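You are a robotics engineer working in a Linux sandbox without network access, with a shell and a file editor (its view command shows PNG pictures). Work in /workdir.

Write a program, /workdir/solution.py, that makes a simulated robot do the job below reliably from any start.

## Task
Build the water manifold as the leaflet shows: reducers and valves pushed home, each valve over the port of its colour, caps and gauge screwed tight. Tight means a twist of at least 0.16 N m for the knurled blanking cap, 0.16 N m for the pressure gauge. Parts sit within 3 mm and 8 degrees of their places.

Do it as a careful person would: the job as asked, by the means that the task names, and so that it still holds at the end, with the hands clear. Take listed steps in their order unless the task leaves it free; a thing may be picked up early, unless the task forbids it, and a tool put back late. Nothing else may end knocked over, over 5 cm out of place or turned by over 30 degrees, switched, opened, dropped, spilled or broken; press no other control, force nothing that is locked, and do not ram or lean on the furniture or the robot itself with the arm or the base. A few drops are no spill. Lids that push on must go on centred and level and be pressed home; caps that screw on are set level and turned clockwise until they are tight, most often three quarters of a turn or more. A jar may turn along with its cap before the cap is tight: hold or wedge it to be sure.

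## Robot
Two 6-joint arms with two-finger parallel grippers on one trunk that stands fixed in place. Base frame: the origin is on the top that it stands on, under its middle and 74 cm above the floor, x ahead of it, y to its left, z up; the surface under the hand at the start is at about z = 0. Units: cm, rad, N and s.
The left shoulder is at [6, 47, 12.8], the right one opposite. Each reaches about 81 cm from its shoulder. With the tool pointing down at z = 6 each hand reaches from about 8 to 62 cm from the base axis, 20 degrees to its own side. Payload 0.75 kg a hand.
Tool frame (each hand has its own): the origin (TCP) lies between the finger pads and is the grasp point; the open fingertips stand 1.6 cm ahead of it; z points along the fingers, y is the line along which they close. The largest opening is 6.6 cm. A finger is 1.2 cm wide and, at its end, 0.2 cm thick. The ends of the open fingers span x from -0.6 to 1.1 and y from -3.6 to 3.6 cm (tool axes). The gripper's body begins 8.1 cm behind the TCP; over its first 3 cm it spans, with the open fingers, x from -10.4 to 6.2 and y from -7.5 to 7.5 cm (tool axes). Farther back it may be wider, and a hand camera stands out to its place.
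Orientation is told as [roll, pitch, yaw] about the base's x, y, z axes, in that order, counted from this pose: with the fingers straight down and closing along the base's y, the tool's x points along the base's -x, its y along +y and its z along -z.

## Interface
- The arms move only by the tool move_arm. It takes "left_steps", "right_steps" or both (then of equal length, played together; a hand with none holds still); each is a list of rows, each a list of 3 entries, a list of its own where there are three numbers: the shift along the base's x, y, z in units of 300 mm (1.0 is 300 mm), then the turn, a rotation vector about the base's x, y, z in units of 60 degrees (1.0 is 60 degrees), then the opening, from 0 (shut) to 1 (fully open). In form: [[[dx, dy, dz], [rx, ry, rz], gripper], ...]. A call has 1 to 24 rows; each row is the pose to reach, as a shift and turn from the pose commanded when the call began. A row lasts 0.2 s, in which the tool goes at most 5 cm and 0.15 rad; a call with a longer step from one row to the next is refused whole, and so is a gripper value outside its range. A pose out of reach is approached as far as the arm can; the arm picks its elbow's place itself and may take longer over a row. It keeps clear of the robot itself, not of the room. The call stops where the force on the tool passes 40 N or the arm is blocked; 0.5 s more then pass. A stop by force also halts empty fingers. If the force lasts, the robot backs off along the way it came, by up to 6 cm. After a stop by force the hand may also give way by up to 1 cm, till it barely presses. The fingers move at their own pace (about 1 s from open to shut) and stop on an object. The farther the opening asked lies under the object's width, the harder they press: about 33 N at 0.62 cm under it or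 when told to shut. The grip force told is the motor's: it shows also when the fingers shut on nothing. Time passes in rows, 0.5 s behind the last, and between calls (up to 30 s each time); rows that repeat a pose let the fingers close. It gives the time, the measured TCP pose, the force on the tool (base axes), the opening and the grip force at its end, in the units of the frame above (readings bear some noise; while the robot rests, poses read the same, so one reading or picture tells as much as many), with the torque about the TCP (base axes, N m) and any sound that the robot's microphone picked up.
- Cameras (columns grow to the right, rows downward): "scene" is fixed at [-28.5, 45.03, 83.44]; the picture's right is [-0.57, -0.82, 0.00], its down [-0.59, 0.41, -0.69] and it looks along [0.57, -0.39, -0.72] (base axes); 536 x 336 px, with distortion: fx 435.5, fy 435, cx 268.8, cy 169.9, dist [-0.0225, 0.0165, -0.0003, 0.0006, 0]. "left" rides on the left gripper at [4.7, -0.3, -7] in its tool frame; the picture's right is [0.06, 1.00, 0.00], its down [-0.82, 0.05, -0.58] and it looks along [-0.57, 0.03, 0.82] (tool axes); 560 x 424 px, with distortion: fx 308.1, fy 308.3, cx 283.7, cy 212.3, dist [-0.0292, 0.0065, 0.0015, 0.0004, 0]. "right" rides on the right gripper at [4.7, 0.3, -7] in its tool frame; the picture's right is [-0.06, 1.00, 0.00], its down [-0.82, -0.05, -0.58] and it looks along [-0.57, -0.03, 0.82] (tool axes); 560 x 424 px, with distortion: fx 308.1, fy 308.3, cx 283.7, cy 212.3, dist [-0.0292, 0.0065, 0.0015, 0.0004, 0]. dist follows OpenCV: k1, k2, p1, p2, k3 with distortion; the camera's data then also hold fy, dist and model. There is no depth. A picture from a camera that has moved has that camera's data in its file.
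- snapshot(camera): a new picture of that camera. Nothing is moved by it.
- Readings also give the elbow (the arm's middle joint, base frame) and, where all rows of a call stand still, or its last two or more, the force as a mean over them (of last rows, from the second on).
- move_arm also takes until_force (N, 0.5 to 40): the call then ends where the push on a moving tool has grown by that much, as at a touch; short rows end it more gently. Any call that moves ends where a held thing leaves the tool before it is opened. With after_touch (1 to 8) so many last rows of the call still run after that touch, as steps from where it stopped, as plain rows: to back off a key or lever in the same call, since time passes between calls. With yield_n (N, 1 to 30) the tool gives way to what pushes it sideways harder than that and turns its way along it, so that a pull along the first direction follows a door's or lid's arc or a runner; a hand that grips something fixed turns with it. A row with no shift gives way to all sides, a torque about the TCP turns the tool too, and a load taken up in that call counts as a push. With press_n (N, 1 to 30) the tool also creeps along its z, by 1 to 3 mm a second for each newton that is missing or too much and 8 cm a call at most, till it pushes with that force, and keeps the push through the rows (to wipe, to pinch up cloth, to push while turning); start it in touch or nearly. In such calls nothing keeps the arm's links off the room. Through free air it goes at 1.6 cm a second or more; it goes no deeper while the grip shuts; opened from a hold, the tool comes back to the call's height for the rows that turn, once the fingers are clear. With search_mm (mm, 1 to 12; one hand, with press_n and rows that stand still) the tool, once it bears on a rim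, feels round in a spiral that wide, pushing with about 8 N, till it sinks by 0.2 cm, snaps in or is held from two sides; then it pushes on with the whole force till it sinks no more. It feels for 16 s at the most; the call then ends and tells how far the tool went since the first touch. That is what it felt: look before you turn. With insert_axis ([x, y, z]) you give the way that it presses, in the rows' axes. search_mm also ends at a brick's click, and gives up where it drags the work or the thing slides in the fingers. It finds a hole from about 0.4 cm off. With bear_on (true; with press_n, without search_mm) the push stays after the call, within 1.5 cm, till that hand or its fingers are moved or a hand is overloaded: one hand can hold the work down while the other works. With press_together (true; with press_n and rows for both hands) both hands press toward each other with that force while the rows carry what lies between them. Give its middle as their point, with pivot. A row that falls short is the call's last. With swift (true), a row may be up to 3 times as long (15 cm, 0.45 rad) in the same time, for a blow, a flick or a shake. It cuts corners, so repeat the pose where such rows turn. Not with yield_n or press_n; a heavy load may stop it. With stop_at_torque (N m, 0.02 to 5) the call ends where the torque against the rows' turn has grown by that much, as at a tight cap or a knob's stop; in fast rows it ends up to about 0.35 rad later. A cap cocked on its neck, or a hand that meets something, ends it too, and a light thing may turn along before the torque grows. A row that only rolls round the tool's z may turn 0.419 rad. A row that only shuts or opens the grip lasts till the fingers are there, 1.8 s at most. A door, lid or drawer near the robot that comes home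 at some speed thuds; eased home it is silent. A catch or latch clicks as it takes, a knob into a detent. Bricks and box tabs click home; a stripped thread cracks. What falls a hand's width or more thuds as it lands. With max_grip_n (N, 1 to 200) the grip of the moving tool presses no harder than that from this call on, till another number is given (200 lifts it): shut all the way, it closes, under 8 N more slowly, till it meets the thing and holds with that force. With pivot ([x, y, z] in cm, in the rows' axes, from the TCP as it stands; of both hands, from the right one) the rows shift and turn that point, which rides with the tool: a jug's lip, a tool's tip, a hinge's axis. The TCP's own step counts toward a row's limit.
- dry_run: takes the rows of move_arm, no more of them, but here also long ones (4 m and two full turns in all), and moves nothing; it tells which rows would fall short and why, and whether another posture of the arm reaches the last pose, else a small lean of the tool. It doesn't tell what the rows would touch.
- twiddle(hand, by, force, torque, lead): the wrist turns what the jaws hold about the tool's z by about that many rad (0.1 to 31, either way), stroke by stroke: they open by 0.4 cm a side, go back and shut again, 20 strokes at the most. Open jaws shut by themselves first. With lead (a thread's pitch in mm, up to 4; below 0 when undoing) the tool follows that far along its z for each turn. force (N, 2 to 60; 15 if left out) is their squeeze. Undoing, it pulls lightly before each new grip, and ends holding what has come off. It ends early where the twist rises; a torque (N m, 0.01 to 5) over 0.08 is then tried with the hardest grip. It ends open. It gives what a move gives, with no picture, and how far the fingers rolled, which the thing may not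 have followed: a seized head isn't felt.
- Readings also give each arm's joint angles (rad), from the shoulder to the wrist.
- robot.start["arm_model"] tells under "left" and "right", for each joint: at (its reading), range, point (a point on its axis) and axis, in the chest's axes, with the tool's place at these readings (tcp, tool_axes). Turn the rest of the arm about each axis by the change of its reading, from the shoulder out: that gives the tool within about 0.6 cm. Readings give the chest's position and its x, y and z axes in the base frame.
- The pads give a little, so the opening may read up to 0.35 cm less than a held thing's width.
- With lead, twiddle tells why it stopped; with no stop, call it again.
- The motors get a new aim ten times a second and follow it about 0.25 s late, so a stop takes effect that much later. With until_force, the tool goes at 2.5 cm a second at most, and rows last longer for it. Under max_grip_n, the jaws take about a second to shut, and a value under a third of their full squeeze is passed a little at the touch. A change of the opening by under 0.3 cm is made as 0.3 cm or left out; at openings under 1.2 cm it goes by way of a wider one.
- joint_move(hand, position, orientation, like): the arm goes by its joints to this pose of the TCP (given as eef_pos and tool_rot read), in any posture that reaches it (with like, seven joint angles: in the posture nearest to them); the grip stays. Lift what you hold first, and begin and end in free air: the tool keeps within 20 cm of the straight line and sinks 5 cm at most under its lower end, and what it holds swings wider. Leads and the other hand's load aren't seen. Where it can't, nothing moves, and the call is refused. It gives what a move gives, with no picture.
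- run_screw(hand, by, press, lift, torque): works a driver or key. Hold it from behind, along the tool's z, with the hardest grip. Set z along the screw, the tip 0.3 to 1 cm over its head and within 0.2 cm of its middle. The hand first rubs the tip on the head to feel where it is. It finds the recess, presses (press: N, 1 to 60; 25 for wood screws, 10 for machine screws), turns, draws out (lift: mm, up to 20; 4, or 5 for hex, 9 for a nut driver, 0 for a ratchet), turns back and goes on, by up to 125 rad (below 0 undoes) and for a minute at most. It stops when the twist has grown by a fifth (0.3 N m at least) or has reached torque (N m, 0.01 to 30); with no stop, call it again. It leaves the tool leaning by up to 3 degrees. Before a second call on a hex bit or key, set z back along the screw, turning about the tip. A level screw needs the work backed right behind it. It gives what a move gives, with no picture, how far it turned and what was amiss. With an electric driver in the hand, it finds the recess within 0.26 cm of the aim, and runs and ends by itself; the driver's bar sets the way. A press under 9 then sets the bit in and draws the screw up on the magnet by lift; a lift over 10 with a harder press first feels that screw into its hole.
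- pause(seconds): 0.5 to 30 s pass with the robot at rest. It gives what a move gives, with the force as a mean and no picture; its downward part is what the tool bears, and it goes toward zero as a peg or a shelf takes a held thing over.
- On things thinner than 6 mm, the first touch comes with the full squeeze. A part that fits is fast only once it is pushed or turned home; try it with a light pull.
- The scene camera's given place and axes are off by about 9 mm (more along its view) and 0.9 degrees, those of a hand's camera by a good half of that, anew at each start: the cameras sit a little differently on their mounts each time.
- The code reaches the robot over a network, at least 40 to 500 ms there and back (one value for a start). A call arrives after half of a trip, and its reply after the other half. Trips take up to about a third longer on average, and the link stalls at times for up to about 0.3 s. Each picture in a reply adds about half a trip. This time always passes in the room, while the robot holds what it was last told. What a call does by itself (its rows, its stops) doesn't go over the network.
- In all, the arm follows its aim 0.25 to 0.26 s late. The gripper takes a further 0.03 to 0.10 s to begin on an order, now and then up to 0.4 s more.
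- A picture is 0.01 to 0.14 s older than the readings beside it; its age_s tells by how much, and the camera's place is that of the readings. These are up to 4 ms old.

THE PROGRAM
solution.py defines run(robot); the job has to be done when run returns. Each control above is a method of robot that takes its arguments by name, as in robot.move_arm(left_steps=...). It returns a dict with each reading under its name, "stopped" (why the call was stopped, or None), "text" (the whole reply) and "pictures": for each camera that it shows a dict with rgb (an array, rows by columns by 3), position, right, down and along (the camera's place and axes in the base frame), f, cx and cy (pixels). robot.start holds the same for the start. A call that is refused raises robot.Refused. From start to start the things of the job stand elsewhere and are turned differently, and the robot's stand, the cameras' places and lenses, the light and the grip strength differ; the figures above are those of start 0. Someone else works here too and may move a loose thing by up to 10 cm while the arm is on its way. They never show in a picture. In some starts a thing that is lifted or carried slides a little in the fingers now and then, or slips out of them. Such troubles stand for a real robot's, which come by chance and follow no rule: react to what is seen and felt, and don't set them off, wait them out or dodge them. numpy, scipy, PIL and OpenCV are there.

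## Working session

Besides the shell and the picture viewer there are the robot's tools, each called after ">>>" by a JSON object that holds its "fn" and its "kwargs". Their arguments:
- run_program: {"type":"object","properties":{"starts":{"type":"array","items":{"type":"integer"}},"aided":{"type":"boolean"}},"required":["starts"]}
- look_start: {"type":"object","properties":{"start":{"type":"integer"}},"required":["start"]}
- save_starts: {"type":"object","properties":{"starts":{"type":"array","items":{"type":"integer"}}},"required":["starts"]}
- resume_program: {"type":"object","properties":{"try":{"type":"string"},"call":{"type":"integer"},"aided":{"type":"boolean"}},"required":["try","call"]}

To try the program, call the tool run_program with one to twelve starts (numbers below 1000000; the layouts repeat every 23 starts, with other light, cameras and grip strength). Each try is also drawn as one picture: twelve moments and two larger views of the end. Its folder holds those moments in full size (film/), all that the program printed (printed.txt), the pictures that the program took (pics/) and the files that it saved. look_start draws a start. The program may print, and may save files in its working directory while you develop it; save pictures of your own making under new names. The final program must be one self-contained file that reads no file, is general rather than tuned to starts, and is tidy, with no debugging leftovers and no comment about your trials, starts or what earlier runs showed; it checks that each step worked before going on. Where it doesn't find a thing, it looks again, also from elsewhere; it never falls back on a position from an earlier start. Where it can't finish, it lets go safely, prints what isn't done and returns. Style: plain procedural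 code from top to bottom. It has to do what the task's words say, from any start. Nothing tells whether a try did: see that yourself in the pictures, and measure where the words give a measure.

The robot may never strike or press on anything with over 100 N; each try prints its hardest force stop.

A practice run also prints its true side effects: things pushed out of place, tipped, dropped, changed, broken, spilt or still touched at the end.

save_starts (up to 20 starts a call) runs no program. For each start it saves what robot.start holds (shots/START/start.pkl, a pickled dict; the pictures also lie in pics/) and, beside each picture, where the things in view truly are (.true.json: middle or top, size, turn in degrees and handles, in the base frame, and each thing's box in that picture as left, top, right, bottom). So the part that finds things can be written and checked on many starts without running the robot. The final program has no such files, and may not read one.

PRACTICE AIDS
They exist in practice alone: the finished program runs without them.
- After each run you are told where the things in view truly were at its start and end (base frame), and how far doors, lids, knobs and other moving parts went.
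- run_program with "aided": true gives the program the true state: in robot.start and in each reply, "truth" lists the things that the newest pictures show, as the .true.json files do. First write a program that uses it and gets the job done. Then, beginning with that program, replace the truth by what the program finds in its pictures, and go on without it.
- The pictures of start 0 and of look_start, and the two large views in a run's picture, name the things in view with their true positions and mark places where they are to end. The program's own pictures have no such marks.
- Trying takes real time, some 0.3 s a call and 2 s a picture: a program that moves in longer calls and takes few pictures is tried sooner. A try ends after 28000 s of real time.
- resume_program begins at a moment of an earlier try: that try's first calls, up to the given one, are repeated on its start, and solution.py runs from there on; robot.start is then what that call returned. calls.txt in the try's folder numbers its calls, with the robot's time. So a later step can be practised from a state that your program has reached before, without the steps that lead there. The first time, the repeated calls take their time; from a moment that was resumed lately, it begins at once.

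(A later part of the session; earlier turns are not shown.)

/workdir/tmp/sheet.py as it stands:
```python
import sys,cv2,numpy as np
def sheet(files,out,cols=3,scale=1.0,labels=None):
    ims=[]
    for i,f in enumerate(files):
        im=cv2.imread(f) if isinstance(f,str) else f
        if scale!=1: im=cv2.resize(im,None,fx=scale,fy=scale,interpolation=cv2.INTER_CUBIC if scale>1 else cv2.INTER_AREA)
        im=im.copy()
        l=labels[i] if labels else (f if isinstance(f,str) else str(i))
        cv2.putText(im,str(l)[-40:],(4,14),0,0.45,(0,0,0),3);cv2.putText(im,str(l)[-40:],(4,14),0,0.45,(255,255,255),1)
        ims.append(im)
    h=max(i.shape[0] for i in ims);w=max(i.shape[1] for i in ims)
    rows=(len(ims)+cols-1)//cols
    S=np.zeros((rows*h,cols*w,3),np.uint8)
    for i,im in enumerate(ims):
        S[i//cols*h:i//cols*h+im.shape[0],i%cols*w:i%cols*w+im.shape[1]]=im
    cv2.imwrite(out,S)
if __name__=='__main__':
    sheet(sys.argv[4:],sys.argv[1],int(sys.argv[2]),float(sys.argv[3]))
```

View /workdir/tmp/a.png

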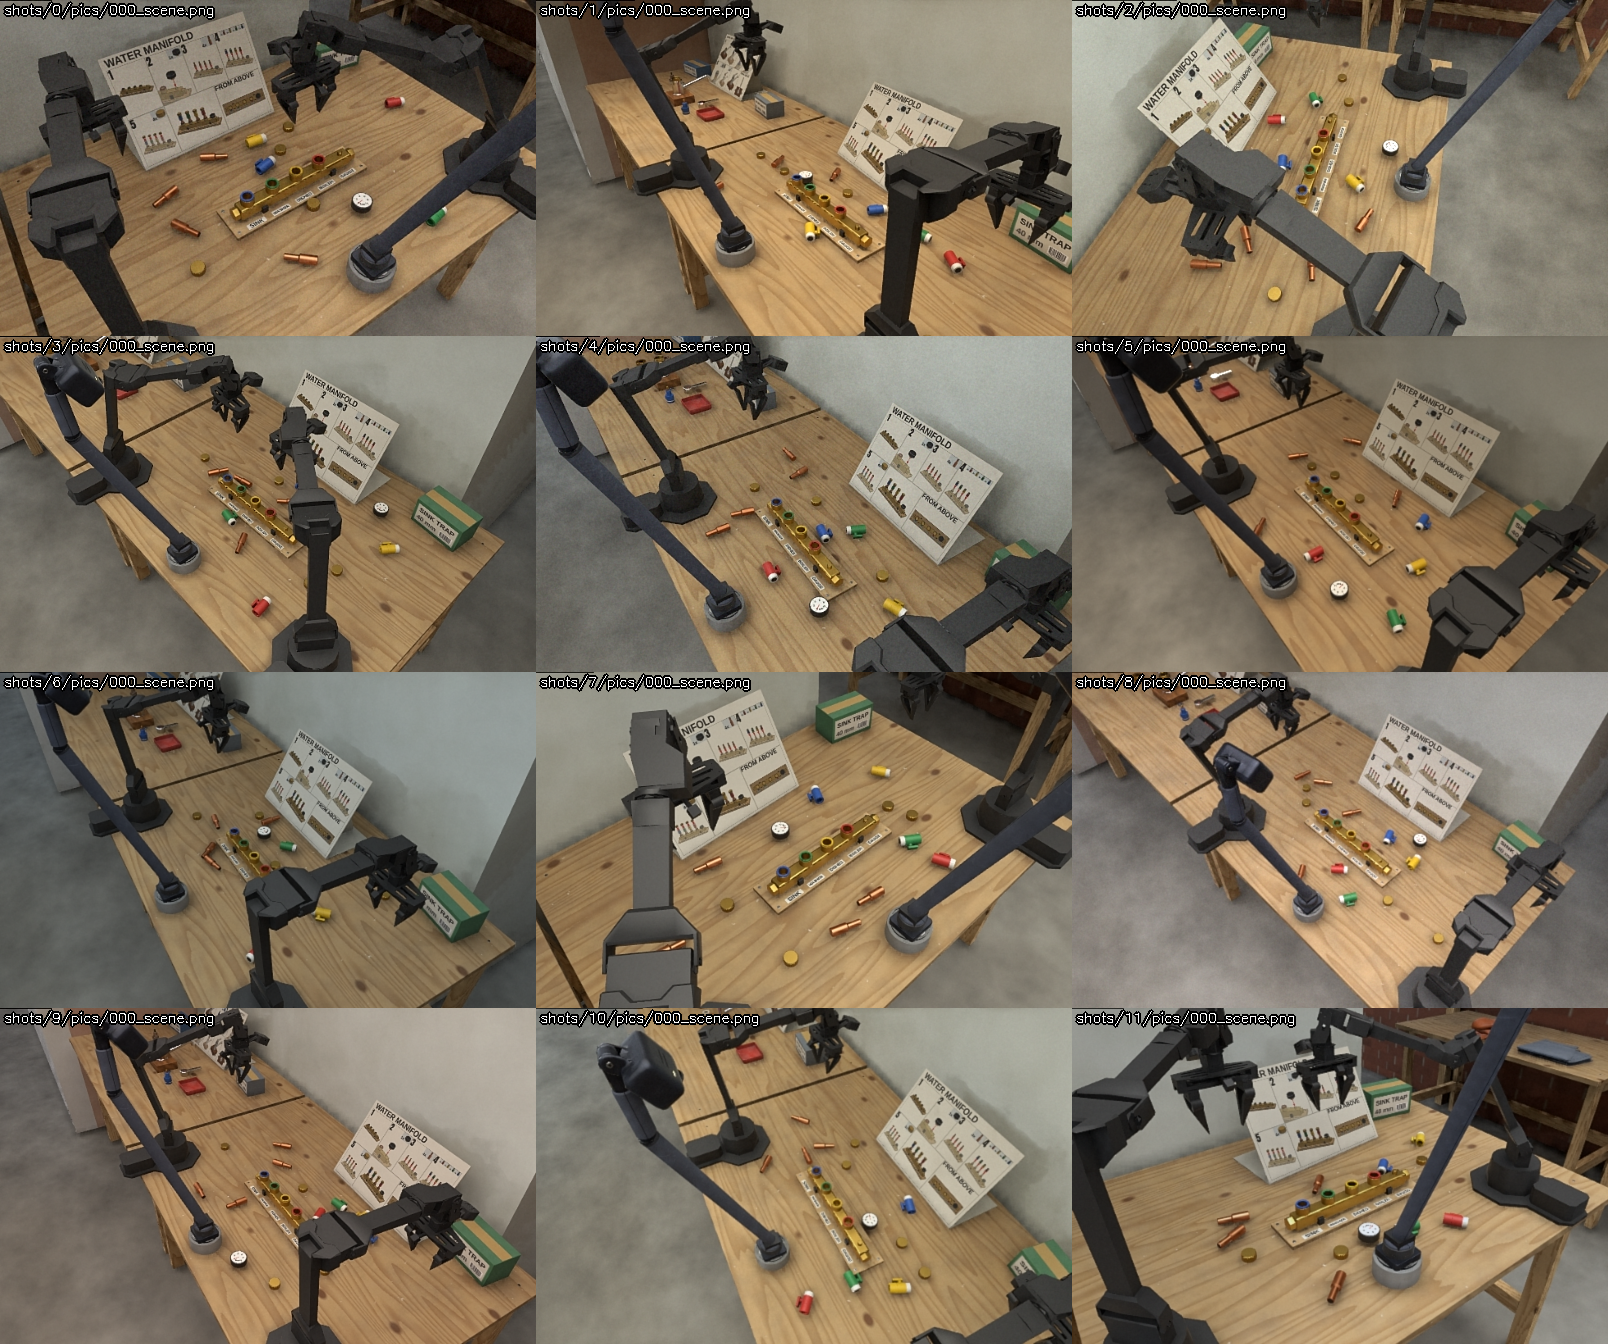

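View /workdir/tmp/b.png

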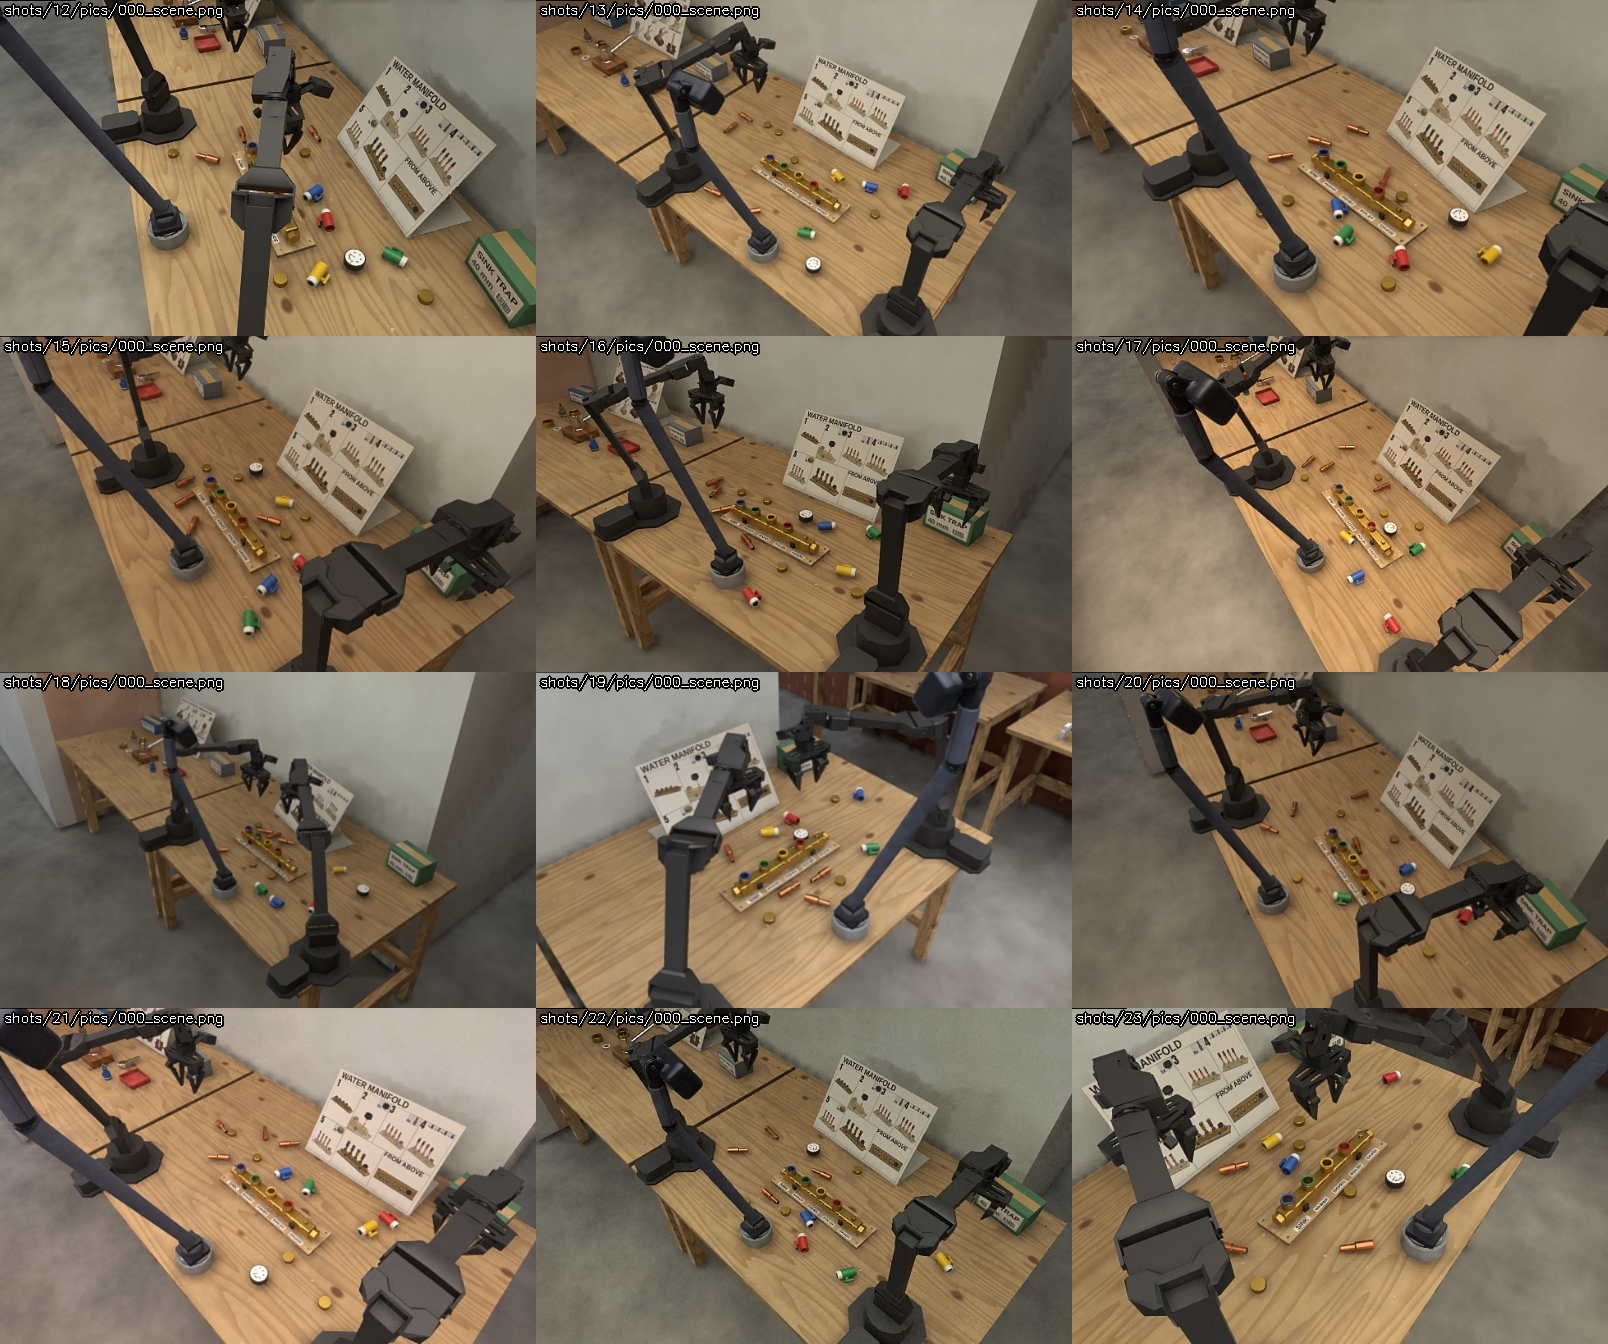

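```bash
cd /workdir; cat > tmp/tab.py <<'E'
import json,glob,numpy as np,pickle
for s in range(0,40):
    T={}
    for c in ['scene','left','right']:
        for t in json.load(open(f'shots/{s}/pics/000_{c}.true.json'))['things']:
            T[(t['name'],tuple(t['centre']))]=t
    d=pickle.load(open(f'shots/{s}/start.pkl','rb'))
    if s>=26: continue
    print('start',s,'L',d['left_eef_pos'],'R',d['right_eef_pos'],'chest',d['chest position'])
    by={}
    for (n,c),t in sorted(T.items()):
        by.setdefault(n,[]).append('(%.0f,%.0f,%.1f|%d,%d)'%(c[0],c[1],c[2],t['yaw'],t['tilt']))
    print('   ','; '.join(n.split()[0][:4]+':'+' '.join(v) for n,v in by.items()))
E
python3 tmp/tab.py
```

```text
start 0 L [40.55, 37.83, 24.15] R [28.69, -3.35, 23.98] chest [0.01, 0.01, 12.8]
    blue:(39,1,1.2|13,90); copp:(11,10,1.1|46,90) (32,27,1.1|-153,90) (44,27,1.1|107,90) (50,10,1.1|-122,90); gree:(2,-23,1.2|8,90); knur:(21,-2,0.8|160,0) (22,30,0.8|-108,0) (42,-6,0.8|-88,0) (48,-14,0.8|163,0); leaf:(66,7,13.3|-89,0); pres:(14,-11,1.6|-129,0); red:(39,-47,1.2|-20,90); yell:(49,-2,1.2|-7,90)
start 1 L [27.8, 37.3, 36.01] R [39.53, -46.91, 20.33] chest [0.02, 0.0, 12.81]
    blue:(42,-8,1.2|63,90); copp:(7,31,1.1|-163,90) (35,35,1.1|30,90) (45,15,1.1|-148,90); gree:(44,-24,1.2|11,90); knur:(19,-46,0.8|109,0) (32,43,0.8|-110,0) (33,28,0.8|-126,0) (42,4,0.8|34,0); pres:(35,18,1.6|22,0); red:(42,-36,1.2|-32,90); sink:(68,-46,5.0|-97,0); yell:(20,-6,1.3|-34,90)
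start 2 L [27.98, 40.29, 32.43] R [39.53, -46.94, 20.3] chest [-0.02, 0.01, 12.79]
    blue:(38,2,1.2|-166,90); copp:(11,14,1.1|-109,90) (20,30,1.1|107,90) (39,27,1.1|124,90) (46,36,1.1|-169,90); gree:(36,-28,1.2|-149,90); knur:(25,-30,0.8|51,0) (27,39,0.8|-135,0) (31,-42,0.8|65,0) (38,20,0.8|-105,0); pres:(8,-11,1.6|74,0); red:(46,-16,1.2|-77,90); sink:(68,-46,5.0|-97,0); yell:(15,3,1.2|-126,90)
start 3 L [32.23, 14.37, 27.65] R [33.14, -12.15, 24.02] chest [-0.01, 0.02, 12.81]
    blue:(48,-2,1.2|117,90); copp:(16,-7,1.1|-150,90) (31,23,1.1|-25,90) (35,13,1.1|99,90) (39,-5,1.1|134,90); gree:(21,3,1.3|-11,90); knur:(22,-32,0.8|-22,0) (31,-34,0.8|140,0) (32,32,0.8|168,0) (44,5,0.8|-142,0); leaf:(66,0,13.3|-93,0); pres:(58,-29,1.6|-62,0); red:(6,-27,1.2|98,90); yell:(48,-40,1.2|51,90)
start 4 L [28.77, 35.67, 32.19] R [39.56, -46.94, 20.35] chest [0.01, -0.0, 12.79]
    blue:(36,9,1.2|-17,90); copp:(10,28,1.1|177,90) (20,31,1.1|74,90) (45,38,1.1|-170,90) (48,50,1.1|89,90); gree:(44,4,1.2|-119,90); knur:(29,40,0.8|-178,0) (40,-12,0.8|137,0) (42,22,0.8|159,0); pres:(20,-12,1.6|-11,0); red:(16,5,1.2|-10,90); sink:(68,-36,5.0|-97,0); yell:(37,-22,1.2|17,90)
start 5 L [33.53, 40.29, 26.62] R [39.53, -46.91, 20.34] chest [0.02, 0.01, 12.81]
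    blue:(47,-9,1.2|-71,90); copp:(5,21,1.1|38,90) (34,43,1.1|-24,90) (47,4,1.1|-145,90) (56,38,1.1|120,90); gree:(18,-28,1.2|-24,90); knur:(35,35,0.8|-81,0) (38,12,0.8|1,0) (39,26,0.8|135,0) (40,-30,0.8|74,0); pres:(11,-13,1.6|151,0); red:(13,1,1.2|-96,90); sink:(68,-36,5.0|-97,0); yell:(33,-20,1.2|-104,90)
start 6 L [30.48, 28.65, 31.7] R [39.55, -46.93, 20.36] chest [0.01, 0.02, 12.81]
    copp:(17,8,1.1|-167,90) (19,15,1.1|126,90) (28,28,1.1|-102,90) (46,19,1.1|0,90); gree:(44,3,1.2|40,90); knur:(23,35,0.8|102,0) (35,-3,0.8|178,0) (44,24,0.8|-36,0) (58,-31,0.8|62,0); leaf:(61,13,13.3|-90,0); pres:(39,12,1.6|52,0); red:(13,-30,1.2|-69,90); sink:(68,-46,5.0|-97,0); yell:(36,-28,1.2|-137,90)
start 7 L [26.45, 32.45, 36.12] R [39.53, -47.0, 20.32] chest [0.01, 0.01, 12.79]
    blue:(48,-15,1.2|63,90); copp:(10,10,1.1|-108,90) (12,-1,1.1|82,90) (32,43,1.1|-99,90) (46,24,1.1|80,90); gree:(17,-21,1.2|147,90); knur:(12,24,0.8|-72,0) (24,-30,0.8|7,0) (31,-28,0.8|164,0) (33,26,0.8|141,0); pres:(43,2,1.6|5,0); red:(8,-23,1.2|-67,90); sink:(68,-46,5.0|-97,0); yell:(42,-38,1.2|-58,90)
start 8 L [31.8, 48.24, 26.89] R [39.53, -46.96, 20.34] chest [0.01, -0.01, 12.81]
    blue:(40,1,1.2|-68,90); copp:(7,11,1.1|-144,90) (39,48,1.1|-8,90) (39,20,1.1|-27,90) (42,39,1.1|-51,90); gree:(11,-7,1.2|-119,90); knur:(21,-16,0.8|-116,0) (22,-36,0.8|90,0) (30,36,0.8|-22,0) (36,42,0.8|-159,0); pres:(47,-7,1.6|-55,0); red:(18,4,1.2|42,90); sink:(68,-36,5.0|-97,0); yell:(38,-11,1.2|101,90)
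start 9 L [30.41, 36.84, 33.44] R [39.57, -47.03, 20.35] chest [-0.02, 0.01, 12.78]
    blue:(46,-24,1.2|-70,90); copp:(7,22,1.1|-92,90) (16,10,1.1|-179,90) (40,21,1.1|-56,90) (46,32,1.1|134,90); gree:(46,-8,1.2|8,90); knur:(11,-24,0.8|-47,0) (26,-27,0.8|103,0) (26,42,0.8|95,0) (40,6,0.8|-129,0); leaf:(65,-12,13.3|-91,0); pres:(5,-12,1.6|-46,0); red:(37,-9,1.2|-61,90); sink:(68,-46,5.0|-97,0); yell:(49,-15,1.2|102,90)
start 10 L [37.36, 42.04, 27.96] R [39.55, -47.02, 20.37] chest [-0.0, 0.0, 12.81]
    blue:(45,-3,1.2|157,90); copp:(10,33,1.1|-135,90) (25,30,1.1|84,90) (31,48,1.1|130,90) (33,32,1.1|-25,90); gree:(17,-18,1.3|-1,90); knur:(36,20,0.8|-68,0) (36,-13,0.8|168,0) (36,-24,0.8|-150,0) (44,28,0.8|-72,0); pres:(31,-3,1.6|-160,0); red:(2,-17,1.2|138,90); sink:(63,-41,5.0|-97,0); yell:(28,-24,1.2|64,90)
start 11 L [28.36, 21.12, 29.36] R [34.56, -6.92, 24.01] chest [-0.0, -0.01, 12.79]
    blue:(31,-24,1.2|-140,90); copp:(3,13,1.1|127,90) (29,23,1.1|111,90) (35,20,1.1|74,90) (35,-4,1.1|135,90); gree:(8,-11,1.2|165,90); knur:(11,6,0.8|122,0) (22,23,0.8|161,0) (29,-36,0.8|-26,0); leaf:(56,-14,13.3|-84,0); pres:(11,-2,1.6|64,0); red:(4,-22,1.2|-57,90); yell:(38,-44,1.2|42,90)
start 12 L [27.82, 31.33, 33.28] R [28.86, -1.37, 23.97] chest [0.0, -0.02, 12.8]
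    blue:(39,-1,1.2|-71,90); copp:(16,24,1.1|138,90) (29,31,1.1|-97,90) (43,31,1.1|95,90) (51,24,1.1|-90,90); gree:(49,-26,1.2|32,90); knur:(6,30,0.8|-127,0) (21,-22,0.8|65,0) (44,17,0.8|9,0) (50,-37,0.8|166,0); leaf:(66,-1,13.3|-92,0); pres:(39,-24,1.6|-107,0); red:(38,-10,1.2|165,90); yell:(30,-24,1.2|-55,90)
start 13 L [31.13, 32.8, 33.56] R [39.59, -46.93, 20.37] chest [0.01, 0.01, 12.81]
    blue:(44,-11,1.2|-164,90); copp:(6,31,1.1|103,90) (8,14,1.1|140,90) (35,52,1.1|-177,90) (44,53,1.1|-92,90); gree:(14,-7,1.2|24,90); knur:(35,-20,0.8|75,0) (38,19,0.8|-153,0) (46,35,0.8|31,0) (46,42,0.8|123,0); leaf:(64,14,13.3|-92,0); pres:(5,-17,1.6|75,0); red:(50,-21,1.2|116,90); sink:(68,-36,5.0|-97,0); yell:(41,1,1.2|161,90)
start 14 L [34.05, 39.07, 31.52] R [39.56, -47.09, 20.33] chest [0.0, -0.02, 12.79]
    blue:(20,8,1.2|-36,91); copp:(22,36,1.1|-25,90) (36,34,1.1|-64,90) (39,9,1.1|28,90) (49,31,1.1|-73,90); gree:(15,0,1.2|-79,90); knur:(5,21,0.8|9,0) (13,20,0.8|110,0) (13,-16,0.8|-58,0) (36,1,0.8|170,0); pres:(40,-15,1.6|162,0); red:(20,-13,1.2|141,90); sink:(68,-36,5.0|-97,0); yell:(36,-26,1.2|89,90)
start 15 L [39.95, 45.07, 29.32] R [39.53, -47.06, 20.33] chest [-0.0, -0.02, 12.79]
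    blue:(15,-18,1.2|-73,90); copp:(6,13,1.1|-132,90) (9,25,1.1|15,90) (13,34,1.1|14,90) (28,3,1.1|126,90); gree:(6,-24,1.2|-32,90); knur:(22,37,0.8|34,0) (29,-5,0.8|-141,0) (30,26,0.8|121,0) (38,-1,0.8|-12,0); pres:(36,26,1.6|97,0); red:(26,-16,1.2|-179,90); sink:(58,-36,5.0|-97,0); yell:(36,8,1.2|42,90)
start 16 L [27.84, 35.24, 30.29] R [39.53, -46.97, 20.34] chest [0.0, -0.0, 12.81]
    blue:(37,-8,1.2|41,90); copp:(14,6,1.1|-110,90) (22,27,1.1|60,90) (29,38,1.1|-160,90) (34,44,1.1|-7,90); gree:(43,-22,1.2|158,90); knur:(12,-10,0.8|85,0) (17,-33,0.8|-104,0) (35,30,0.8|2,0) (36,19,0.8|-83,0); pres:(36,0,1.6|-100,0); red:(-2,-12,1.2|-20,90); sink:(63,-41,5.0|-97,0); yell:(23,-26,1.2|24,90)
start 17 L [32.01, 43.59, 35.37] R [39.55, -46.92, 20.32] chest [0.01, -0.01, 12.8]
    blue:(9,-14,1.2|-95,90); copp:(22,42,1.1|-160,90) (28,35,1.1|9,90) (40,13,1.1|175,90) (42,41,1.1|146,90); gree:(33,-16,1.2|92,90); knur:(16,35,0.8|-140,0) (33,2,0.8|165,0) (40,-10,0.8|-141,0) (43,18,0.8|-126,0); pres:(30,-6,1.6|89,0); red:(9,-32,1.2|176,90); sink:(63,-41,5.0|-97,0); yell:(16,0,1.3|12,90)
start 18 L [29.36, 19.75, 27.32] R [28.46, -4.92, 28.1] chest [-0.0, 0.02, 12.8]
    blue:(11,-18,1.2|-171,90); copp:(13,24,1.1|151,90) (38,24,1.1|124,90) (39,18,1.1|-10,90) (41,11,1.1|-61,90); gree:(11,-8,1.2|178,90); knur:(19,7,0.8|-138,0) (20,-4,0.8|-39,0) (32,-21,0.8|133,0) (39,30,0.8|-73,0); leaf:(59,14,13.3|-100,0); pres:(42,-34,1.6|50,0); red:(21,-29,1.2|-65,90); yell:(45,-18,1.2|58,90)
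start 19 L [34.17, 8.61, 24.01] R [32.25, -14.28, 24.1] chest [0.01, 0.01, 12.8]
    blue:(38,-47,1.2|45,90); copp:(12,1,1.1|-154,90) (18,-7,1.1|89,90) (20,4,1.1|-92,90) (44,7,1.1|160,90); gree:(15,-27,1.2|146,90); knur:(13,-10,0.8|-157,0) (16,14,0.8|-107,0) (42,-39,0.8|24,0) (46,17,0.8|14,0); leaf:(63,-1,13.3|-89,0); pres:(34,-14,1.6|115,0); red:(44,-18,1.2|94,90); yell:(44,-9,1.2|-35,90)
start 20 L [29.23, 29.91, 30.99] R [39.54, -47.08, 20.3] chest [-0.01, -0.01, 12.79]
    blue:(44,-9,1.2|94,90); copp:(11,31,1.1|-58,90) (24,36,1.1|-122,90) (35,8,1.1|-105,90) (50,32,1.1|-180,90); gree:(19,-10,1.2|-131,90); knur:(10,5,0.8|-30,0) (32,-38,0.8|-159,0) (38,26,0.8|-92,0) (48,5,0.8|-48,0); pres:(38,-17,1.6|-34,0); red:(49,-33,1.2|118,90); sink:(68,-46,5.0|-97,0)
start 21 L [27.65, 34.78, 27.71] R [39.54, -47.07, 20.37] chest [0.0, 0.01, 12.79]
    blue:(40,5,1.2|-115,90); copp:(29,27,1.1|132,90) (40,39,1.1|168,90) (50,25,1.1|49,90) (52,14,1.1|-37,90); gree:(41,-5,1.2|-67,90); knur:(16,-33,0.8|-36,0) (18,-18,0.8|-75,0) (39,17,0.8|27,0) (41,34,0.8|-38,0); leaf:(64,-12,13.3|-90,0); pres:(9,-16,1.6|-80,0); red:(49,-30,1.2|-9,90); sink:(68,-46,5.0|-97,0); yell:(42,-28,1.2|-104,90)
start 22 L [26.46, 32.4, 37.02] R [39.54, -46.99, 20.34] chest [0.01, 0.01, 12.81]
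    blue:(16,-8,1.3|-17,90); copp:(13,8,1.1|-92,90) (19,33,1.1|-45,90) (33,3,1.1|102,90) (35,31,1.1|-98,90); gree:(9,-30,1.2|-120,90); knur:(6,12,0.8|58,0) (13,0,0.8|64,0) (43,-5,0.8|-175,0); pres:(38,13,1.6|11,0); red:(7,-13,1.2|144,90); sink:(63,-51,5.0|-97,0); yell:(33,-48,1.2|-23,90)
start 23 L [37.27, 30.53, 27.03] R [28.87, -1.51, 23.94] chest [-0.01, 0.01, 12.8]
    blue:(39,1,1.2|13,90); copp:(11,10,1.1|46,90) (32,27,1.1|-153,90) (44,27,1.1|107,90) (50,10,1.1|-122,90); gree:(2,-23,1.2|8,90); knur:(21,-2,0.8|160,0) (22,30,0.8|-108,0) (42,-6,0.8|-88,0) (48,-14,0.8|163,0); leaf:(66,7,13.3|-89,0); pres:(14,-11,1.6|-129,0); red:(39,-47,1.2|-20,90); yell:(49,-2,1.2|-7,90)
start 24 L [29.87, 34.07, 36.19] R [39.54, -46.93, 20.3] chest [0.01, -0.01, 12.79]
    blue:(42,-8,1.2|63,90); copp:(4,20,1.1|-97,90) (7,31,1.1|-163,90) (35,35,1.1|30,90) (45,15,1.1|-148,90); gree:(44,-24,1.2|11,90); knur:(32,43,0.8|-110,0) (33,28,0.8|-126,0) (42,4,0.8|34,0); pres:(35,18,1.6|22,0); red:(42,-36,1.2|-32,90); sink:(68,-46,5.0|-97,0); yell:(20,-6,1.3|-34,90)
start 25 L [28.5, 36.65, 28.44] R [39.53, -46.94, 20.31] chest [-0.0, 0.01, 12.78]
    blue:(38,2,1.2|-166,90); copp:(11,14,1.1|-109,90) (20,30,1.1|107,90) (39,27,1.1|124,90) (46,36,1.1|-169,90); gree:(36,-28,1.2|-149,90); knur:(25,-30,0.8|51,0) (27,39,0.8|-135,0) (31,-42,0.8|65,0) (38,20,0.8|-105,0); pres:(8,-11,1.6|74,0); red:(46,-16,1.2|-77,90); sink:(68,-46,5.0|-97,0); yell:(15,3,1.2|-126,90)
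```

```bash
cd /workdir; cat > tmp/lib0.py <<'E'
import numpy as np, cv2, pickle
from scipy.spatial.transform import Rotation as Rot
R0=np.diag([-1.,1.,-1.])
S={}
def rot_of(rpy): return Rot.from_euler('xyz',rpy).as_matrix()@R0
def pose(r,h): return np.array(r[h+'_eef_pos'],float), rot_of(r[h+'_tool_rot'])
def init(robot):
    S['robot']=robot; S['last']=robot.start
    for h in ('left','right'):
        p,R=pose(robot.start,h); S[h]=dict(p=p,R=R,g=1.0)
def rpy(r=0,p=0,y=0): return rot_of(np.radians([r,p,y]))
def go(h,p=None,R=None,g=None,step=4.0,astep=0.14,hold=0,**kw):
    s=S[h]; p=s['p'] if p is None else np.array(p,float); R=s['R'] if R is None else R; g=s['g'] if g is None else g
    dp=p-s['p']; rv=Rot.from_matrix(R@s['R'].T).as_rotvec()
    n=max(1,int(np.ceil(max(np.linalg.norm(dp)/step,np.linalg.norm(rv)/astep))))
    fr=[(i+1)/n for i in range(n)]+[1.0]*hold
    done=0
    while fr:
        part,fr=fr[:24],fr[24:]
        rows=[[list((f-done)*dp/30),list((f-done)*rv/np.radians(60)),g] for f in part]
        r=S['robot'].move_arm(**{h+'_steps':rows},**kw); S['last']=r
        done=part[-1]
        if r['stopped']:
            print('STOPPED',r['stopped']); s['p'],s['R']=pose(r,h); s['g']=g; return r
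    s['p'],s['R'],s['g']=p,R,g
    return r
def rep(h,tag=''):
    r=S['last']; p,R=pose(r,h)
    print(tag,h,'t',r['clock'],'cmd',np.round(S[h]['p'],2),'err',np.round(p-S[h]['p'],2),'rerr',np.round(np.degrees(Rot.from_matrix(R@S[h]['R'].T).as_rotvec()),1),'F',r[h+'_contact_force'],'M',r[h+'_moment'],'w',r[h+'_grip_width'],r[h+'_grip_force'])
E
cat tmp/lib0.py > solution.py; cat >> solution.py <<'E'
def run(robot):
    init(robot)
    print(dir(robot))
    print(robot.start['truth'] if 'truth' in robot.start else None)
    r=go('right',[38,-5,24],rpy(0,-25,0)); print(r['text']); print(r.keys(), r['pictures'].keys()); rep('right')
    r=robot.snapshot(camera='right'); print(r['text'], r.keys())
    go('right',[46,-3,24],rpy(0,-25,0),g=1); rep('right'); robot.snapshot(camera='right')
    go('right',[46,4,24],rpy(0,-25,0),g=1); rep('right'); robot.snapshot(camera='right')
    go('right',[46,-3,14],rpy(0,-25,0),g=1); rep('right'); robot.snapshot(camera='right')
    go('right',[30,-20,24],rpy(0,0,0),g=1); rep('right'); robot.snapshot(camera='right')
    go('left',[46,16,24],rpy(0,-25,0),g=1); rep('left'); robot.snapshot(camera='left')
    go('left',[46,8,24],rpy(0,-25,0),g=1); rep('left'); robot.snapshot(camera='left')
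    go('left',[46,16,14],rpy(0,-25,0),g=1); rep('left'); robot.snapshot(camera='left')
    go('left',[30,20,24],rpy(0,0,0),g=1); rep('left'); robot.snapshot(camera='left')
    go('left',[27,12,12],rpy(0,0,0),g=1); rep('left'); robot.snapshot(camera='left')
    go('left',[24,12,10],rpy(0,-30,0),g=1); rep('left'); robot.snapshot(camera='left')
    r=robot.snapshot(camera='scene')
E
```

```text
(no output)
```

>>> {"fn": "run_program", "kwargs": {"starts": [0], "aided": true}}

```text
start 0: the program ran to its end; ended at 23 s after 23 calls; force stops 0; side effects: none; picture: runs/004_start0/film.png
truly, at the start (base frame, cm): copper reducer middle [10.8, 10.4, 1.1], turned 46.0 degrees; blue valve middle [39.3, 0.8, 1.2], turned 13.0 degrees; knurled blanking cap middle [21.3, -1.5, 0.8], turned 160.0 degrees; copper reducer middle [32.4, 27.4, 1.1], turned -153.0 degrees; green valve middle [2.4, -22.9, 1.2], turned 8.0 degrees; knurled blanking cap middle [21.5, 30.0, 0.8], turned -108.0 degrees; copper reducer middle [49.5, 10.2, 1.1], turned -122.0 degrees; yellow valve middle [48.8, -2.5, 1.2], turned -7.0 degrees; knurled blanking cap middle [41.7, -6.2, 0.8], turned -88.0 degrees; copper reducer middle [44.0, 27.2, 1.1], turned 107.0 degrees; red valve middle [39.0, -46.9, 1.2], turned -20.0 degrees; knurled blanking cap middle [48.2, -13.7, 0.8], turned 163.0 degrees; pressure gauge middle [14.2, -10.6, 1.6], turned -129.0 degrees; leaflet middle [65.9, 6.6, 13.3], turned -89.0 degrees
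truly, at the end (base frame, cm): copper reducer middle [10.8, 10.4, 1.1], turned 46.0 degrees; blue valve middle [39.3, 0.8, 1.2], turned 13.0 degrees; knurled blanking cap middle [21.3, -1.5, 0.8], turned 160.0 degrees; copper reducer middle [32.4, 27.4, 1.1], turned -153.0 degrees; green valve middle [2.4, -22.9, 1.2], turned 8.0 degrees; knurled blanking cap middle [21.5, 30.0, 0.8], turned -108.0 degrees; copper reducer middle [49.5, 10.2, 1.1], turned -122.0 degrees; yellow valve middle [48.8, -2.5, 1.2], turned -7.0 degrees; knurled blanking cap middle [41.7, -6.2, 0.8], turned -88.0 degrees; copper reducer middle [44.0, 27.2, 1.1], turned 107.0 degrees; red valve middle [39.0, -46.9, 1.2], turned -20.0 degrees; knurled blanking cap middle [48.2, -13.7, 0.8], turned 163.0 degrees; pressure gauge middle [14.2, -10.6, 1.6], turned -129.0 degrees; leaflet middle [65.9, 6.6, 13.3], turned -89.0 degrees
 0.0
left_joint angles: [0.258, 0.003, 0.0, 1.524, 0.0, 1.63, 0.257]
left_elbow: [11.81, 45.51, 42.81]
right_eef_pos: [37.88, -4.85, 23.13]
right_tool_rot: [-0.017, -0.415, 0.014]
right_contact_force: [12.4, 21.3, 7.6]
right_moment: [-0.17, 0.25, -0.1]
right_grip_width: 6.6
right_grip_force: 0.1
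right_joint angles: [1.059, 0.473, 0.0, 0.944, -0.367, 1.525, 1.028]
right_elbow: [15.31, -30.5, 36.81]
right joints allow a turn about the tool's z of: [1.92, -4.014]
chest position: [0.01, 0.01, 12.8]
chest axes: [[1.0, 0.0, 0.0], [0.0, 1.0, 0.0], [0.0, 0.0, 1.0]]
dict_keys(['stopped', 'text', 'clock', 'left_eef_pos', 'left_tool_rot', 'left_contact_force', 'left_moment', 'left_grip_width', 'left_grip_force', 'left_joint angles', 'left_elbow', 'right_eef_pos', 'right_tool_rot', 'right_contact_force', 'right_moment', 'right_grip_width', 'right_grip_force', 'right_joint angles', 'right_elbow', "right joints allow a turn about the tool's z of", 'chest position', 'chest axes', 'truth', 'pictures']) dict_keys([])
 right t 1.5 cmd [38. -5. 24.] err [-0.12  0.15 -0.87] rerr [-0.9  1.2  0.4] F [12.4, 21.3, 7.6] M [-0.17, 0.25, -0.1] w 6.6 0.1
taken dict_keys(['stopped', 'text', 'taken', 'truth', 'pictures'])
 right t 3.6 cmd [46. -3. 24.] err [-1.18 -0.49  0.09] rerr [0.1 0.  0.4] F [-3.3, -4.9, -1.0] M [0.23, -0.33, 0.07] w 6.6 0.0
 right t 5.1 cmd [46.  4. 24.] err [-1.18 -7.45 -0.01] rerr [0.1 0.  0.4] F [-2.6, -3.3, 1.3] M [0.2, -0.26, 0.08] w 6.6 0.1
 right t 7.4 cmd [46. -3. 14.] err [-1.51 -7.35 -1.2 ] rerr [-0.6  1.1  0.4] F [12.8, 15.8, 0.3] M [-0.13, 0.25, -0.1] w 6.6 0.0
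 right t 10.0 cmd [ 30. -20.  24.] err [-1.05 -7.02  0.2 ] rerr [ 0.6 -0.1  0.1] F [7.4, 6.2, 2.8] M [0.11, -0.28, -0.02] w 6.6 0.0
 left t 12.4 cmd [46. 16. 24.] err [-0.57  0.19 -0.26] rerr [ 0.7  0.5 -0.2] F [-10.1, 9.5, -5.5] M [0.16, 0.3, 0.1] w 6.6 0.1
 left t 14.0 cmd [46.  8. 24.] err [-0.16 -0.05 -0.17] rerr [ 0.7  0.1 -0.6] F [-12.2, 16.6, -8.3] M [-0.21, -0.05, -0.11] w 6.6 0.0
 left t 15.9 cmd [46. 16. 14.] err [ 0.01 -0.33 -1.2 ] rerr [ 1.3  0.8 -0. ] F [11.5, -12.8, -0.1] M [0.11, 0.21, 0.1] w 6.6 0.0
 left t 18.1 cmd [30. 20. 24.] err [ 0.31 -0.13 -0.79] rerr [ 1.3  0.2 -0.2] F [2.0, -1.8, -5.5] M [-0.13, -0.25, 0.01] w 6.6 0.0
 left t 20.1 cmd [27. 12. 12.] err [-0.07  0.13  0.5 ] rerr [ 0.1 -0.5 -0.2] F [1.0, -1.8, 4.9] M [0.19, 0.26, 0.01] w 6.6 0.0
 left t 22.1 cmd [24. 12. 10.] err [-0.09  0.02 -0.28] rerr [ 0.9 -0.1  0.1] F [2.3, -11.8, -1.2] M [0.12, 0.07, 0.15] w 6.6 0.1
```

```bash
cd /workdir; ls -R runs/004_start0; cat runs/004_start0/calls.txt; head -c 6000 runs/004_start0/printed.txt | cut -c1-1500 | head -30
```

```text
runs/004_start0:
calls.txt
film
film.png
pics
printed.txt
solution.py

runs/004_start0/film:
00_0s.png
01_5s.png
02_5s.png
03_10s.png
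04_10s.png
05_16s.png
06_16s.png
07_22s.png
08_22s.png
09_23s.png
10_23s.png
11_23s.png

runs/004_start0/pics:
000_left.json
000_left.png
000_right.json
000_right.png
000_scene.json
000_scene.png
002_right.json
002_right.png
004_right.json
004_right.png
007_right.json
007_right.png
009_right.json
009_right.png
011_right.json
011_right.png
014_left.json
014_left.png
016_left.json
016_left.png
019_left.json
019_left.png
021_left.json
021_left.png
023_left.json
023_left.png
026_left.json
026_left.png
027_scene.json
027_scene.png
1 1.5 s move_arm
2 1.8 s snapshot
3 3.6 s move_arm
4 4.0 s snapshot
5 5.1 s move_arm
6 5.4 s snapshot
7 7.4 s move_arm
8 7.7 s snapshot
9 10.0 s move_arm
10 10.3 s snapshot
11 12.4 s move_arm
12 12.7 s snapshot
13 14.0 s move_arm
14 14.2 s snapshot
15 15.9 s move_arm
16 16.2 s snapshot
17 18.1 s move_arm
18 18.4 s snapshot
19 20.1 s move_arm
20 20.3 s snapshot
21 22.1 s move_arm
22 22.4 s snapshot
23 22.8 s snapshot
['Refused', '__class__', '__delattr__', '__dict__', '__dir__', '__doc__', '__eq__', '__firstlineno__', '__format__', '__ge__', '__getattr__', '__getattribute__', '__getstate__', '__gt__', '__hash__', '__init__', '__init_subclass__', '__le__', '__lt__', '__module__', '__ne__', '__new__', '__reduce__', '__reduce_ex__', '__repr__', '__setattr__', '__sizeof__', '__static_attributes__', '__str__', '__subclasshook__', '__weakref__', '_answer', '_n', 'start']
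[{'name': 'copper reducer', 'centre': [10.8, 10.4, 1.1], 'size': [2.2, 2.2, 7.4], 'yaw': 46.0, 'tilt': 90, 'foot_top_z': [0.0, 2.2]}, {'name': 'blue valve', 'centre': [39.3, 0.8, 1.2], 'size': [2.7, 4.0, 5.6], 'yaw': 13.0, 'tilt': 90, 'foot_top_z': [-0.6, 3.0]}, {'name': 'knurled blanking cap', 'centre': [21.3, -1.5, 0.8], 'size': [3.2, 3.2, 1.6], 'yaw': 160.0, 'tilt': 0, 'foot_top_z': [0.0, 1.6]}, {'name': 'copper reducer', 'centre': [32.4, 27.4, 1.1], 'size': [2.2, 2.2, 7.4], 'yaw': -153.0, 'tilt': 90, 'foot_top_z': [0.0, 2.2]}, {'name': 'green valve', 'centre': [2.4, -22.9, 1.2], 'size': [2.7, 4.0, 5.6], 'yaw': 8.0, 'tilt': 90, 'foot_top_z': [-0.6, 3.0]}, {'name': 'knurled blanking cap', 'centre': [21.5, 30.0, 0.8], 'size': [3.2, 3.2, 1.6], 'yaw': -108.0, 'tilt': 0, 'foot_top_z': [0.0, 1.6]}, {'name': 'copper reducer', 'centre': [49.5, 10.2, 1.1], 'size': [2.2, 2.2, 7.4], 'yaw': -122.0, 'tilt': 90, 'foot_top_z': [0.0, 2.2]}, {'name': 'yellow valve', 'centre': [48.8, -2.5, 1.2], 'size': [2.7, 4.0, 5.6], 'yaw': -7.0, 'tilt': 90, 'foot_top_z': [-0.6, 3.0]}, {'name': 'knurled blanking cap', 'centre': [41.7, -6.2, 0.8], 'size': [3.2, 3.2, 1.6], 'yaw': -88.0, 'tilt': 0, 'foot_top_z': [0.0, 1.6]}, {'name': 'copper reducer', 'centre': [44.0, 27.2, 1.1], 'size': [2.2, 2.2, 7.4], 'yaw': 107.0, 'tilt': 90, 'foot_top_z': [0.0, 2.2]}, {'name': 'red valve', 'centre': [39.0, -46.9, 1.2], 'size': [2.7, 4.0, 5.6], 'yaw': -20.0, 'tilt': 90, 'foot_top_z': [-0.6, 3.0]}, {'name': 'knurled blan
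clock: 1.5
left_eef_pos: [40.54, 37.85, 24.15]
left_tool_rot: [0.003, 0.014, -0.002]
left_contact_force: [2.8, -0.9, 2.0]
left_moment: [0.0, 0.22, 0.0]
left_grip_width: 6.6
left_grip_force: 0.0
left_joint angles: [0.258, 0.003, 0.0, 1.524, 0.0, 1.63, 0.257]
left_elbow: [11.81, 45.51, 42.81]
right_eef_pos: [37.88, -4.85, 23.13]
right_tool_rot: [-0.017, -0.415, 0.014]
right_contact_force: [12.4, 21.3, 7.6]
right_moment: [-0.17, 0.25, -0.1]
right_grip_width: 6.6
right_grip_force: 0.1
right_joint angles: [1.059, 0.473, 0.0, 0.944, -0.367, 1.525, 1.028]
right_elbow: [15.31, -30.5, 36.81]
right joints allow a turn about the tool's z of: [1.92, -4.014]
chest position: [0.01, 0.01, 12.8]
chest axes: [[1.0, 0.0, 0.0], [0.0, 1.0, 0.0], [0.0, 0.0, 1.0]]
dict_keys(['stopped', 'text', 'clock', 'left_eef_pos', 'left_tool_rot', 'left_contact_force', 'left_moment', 'left_grip_width', 'left_grip_force', 'left_joint angles', 'left_elbow', 'right_eef_pos', 'right_tool_rot', 'right_contact_force', 'right_moment', 'right_grip_width', 'right_grip_force', 'right_joint angles', 'right_elbow', "right joints allow a turn about the tool's z of", 'chest position', 'chest axes', 'truth', 'pictures']) dict_keys([])
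 right t 1.5 cmd [38. -5. 24.] err [-0.12  0.15 -0.87] rerr [-0.9  1.2  0.4] F [12.4, 21.3, 7.6] M [-0.17, 0.25, -0.1] w 6.6 0.1
taken dict_keys(['stopped', 'text', 'taken', 'truth', 'pictures'])
 right t 3.6 cmd [46. -3. 24.] err [-1.18 -0.49  0.09] rerr [0.1 0.  0.4] F [-3.3, -4.9, -1.0] M [0.23, -0.33, 0.07] w 6.6 0.0
 right t 5.1 cmd [46.  4. 24.] err [-1.18 -7.45 -0.01] rerr [0.1 0.  0.4] F [-2.6, -3.3, 1.3] M [0.2, -0.26, 0.08] w 6.6 0.1
 right t 7.4 cmd [46. -3. 14.] err [-1.51 -7.35 -1.2 ] rerr [-0.6  1.1  0.4] F [12.8, 15.8, 0.3] M [-0.13, 0.25, -0.1] w 6.6 0.0
 right t 10.0 cmd [ 30. -20.  24.] err [-1.05 -7.02  0.2 ] rerr [ 0.6 -0.1  0.1] F [7.4, 6.2, 2.8] M [0.11, -0.28, -0.02] w 6.6 0.0
 left t 12.4 cmd [46. 16. 24.] err [-0.57  0.19 -0.26] rerr [ 0.7  0.5 -0.2] F [-10.1, 9.5, -5.5] M [0.16, 0.3, 0.1] w 6.6 0.1
```

```bash
cd /workdir; cat > tmp/flip.py <<'E'
import sys,cv2
from sheet import sheet
ims=[cv2.rotate(cv2.imread(f),cv2.ROTATE_180) for f in sys.argv[4:]]
sheet(ims,sys.argv[1],int(sys.argv[2]),float(sys.argv[3]),[f.split('/')[-1] for f in sys.argv[4:]])
E
P=runs/004_start0/pics; python3 tmp/flip.py tmp/a.png 2 1.6 $P/004_right.png $P/014_left.png $P/016_left.png $P/019_left.png;  python3 tmp/flip.py tmp/b.png 2 1.3 $P/021_left.png $P/023_left.png $P/026_left.png $P/011_right.png
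```

```text
(no output)
```

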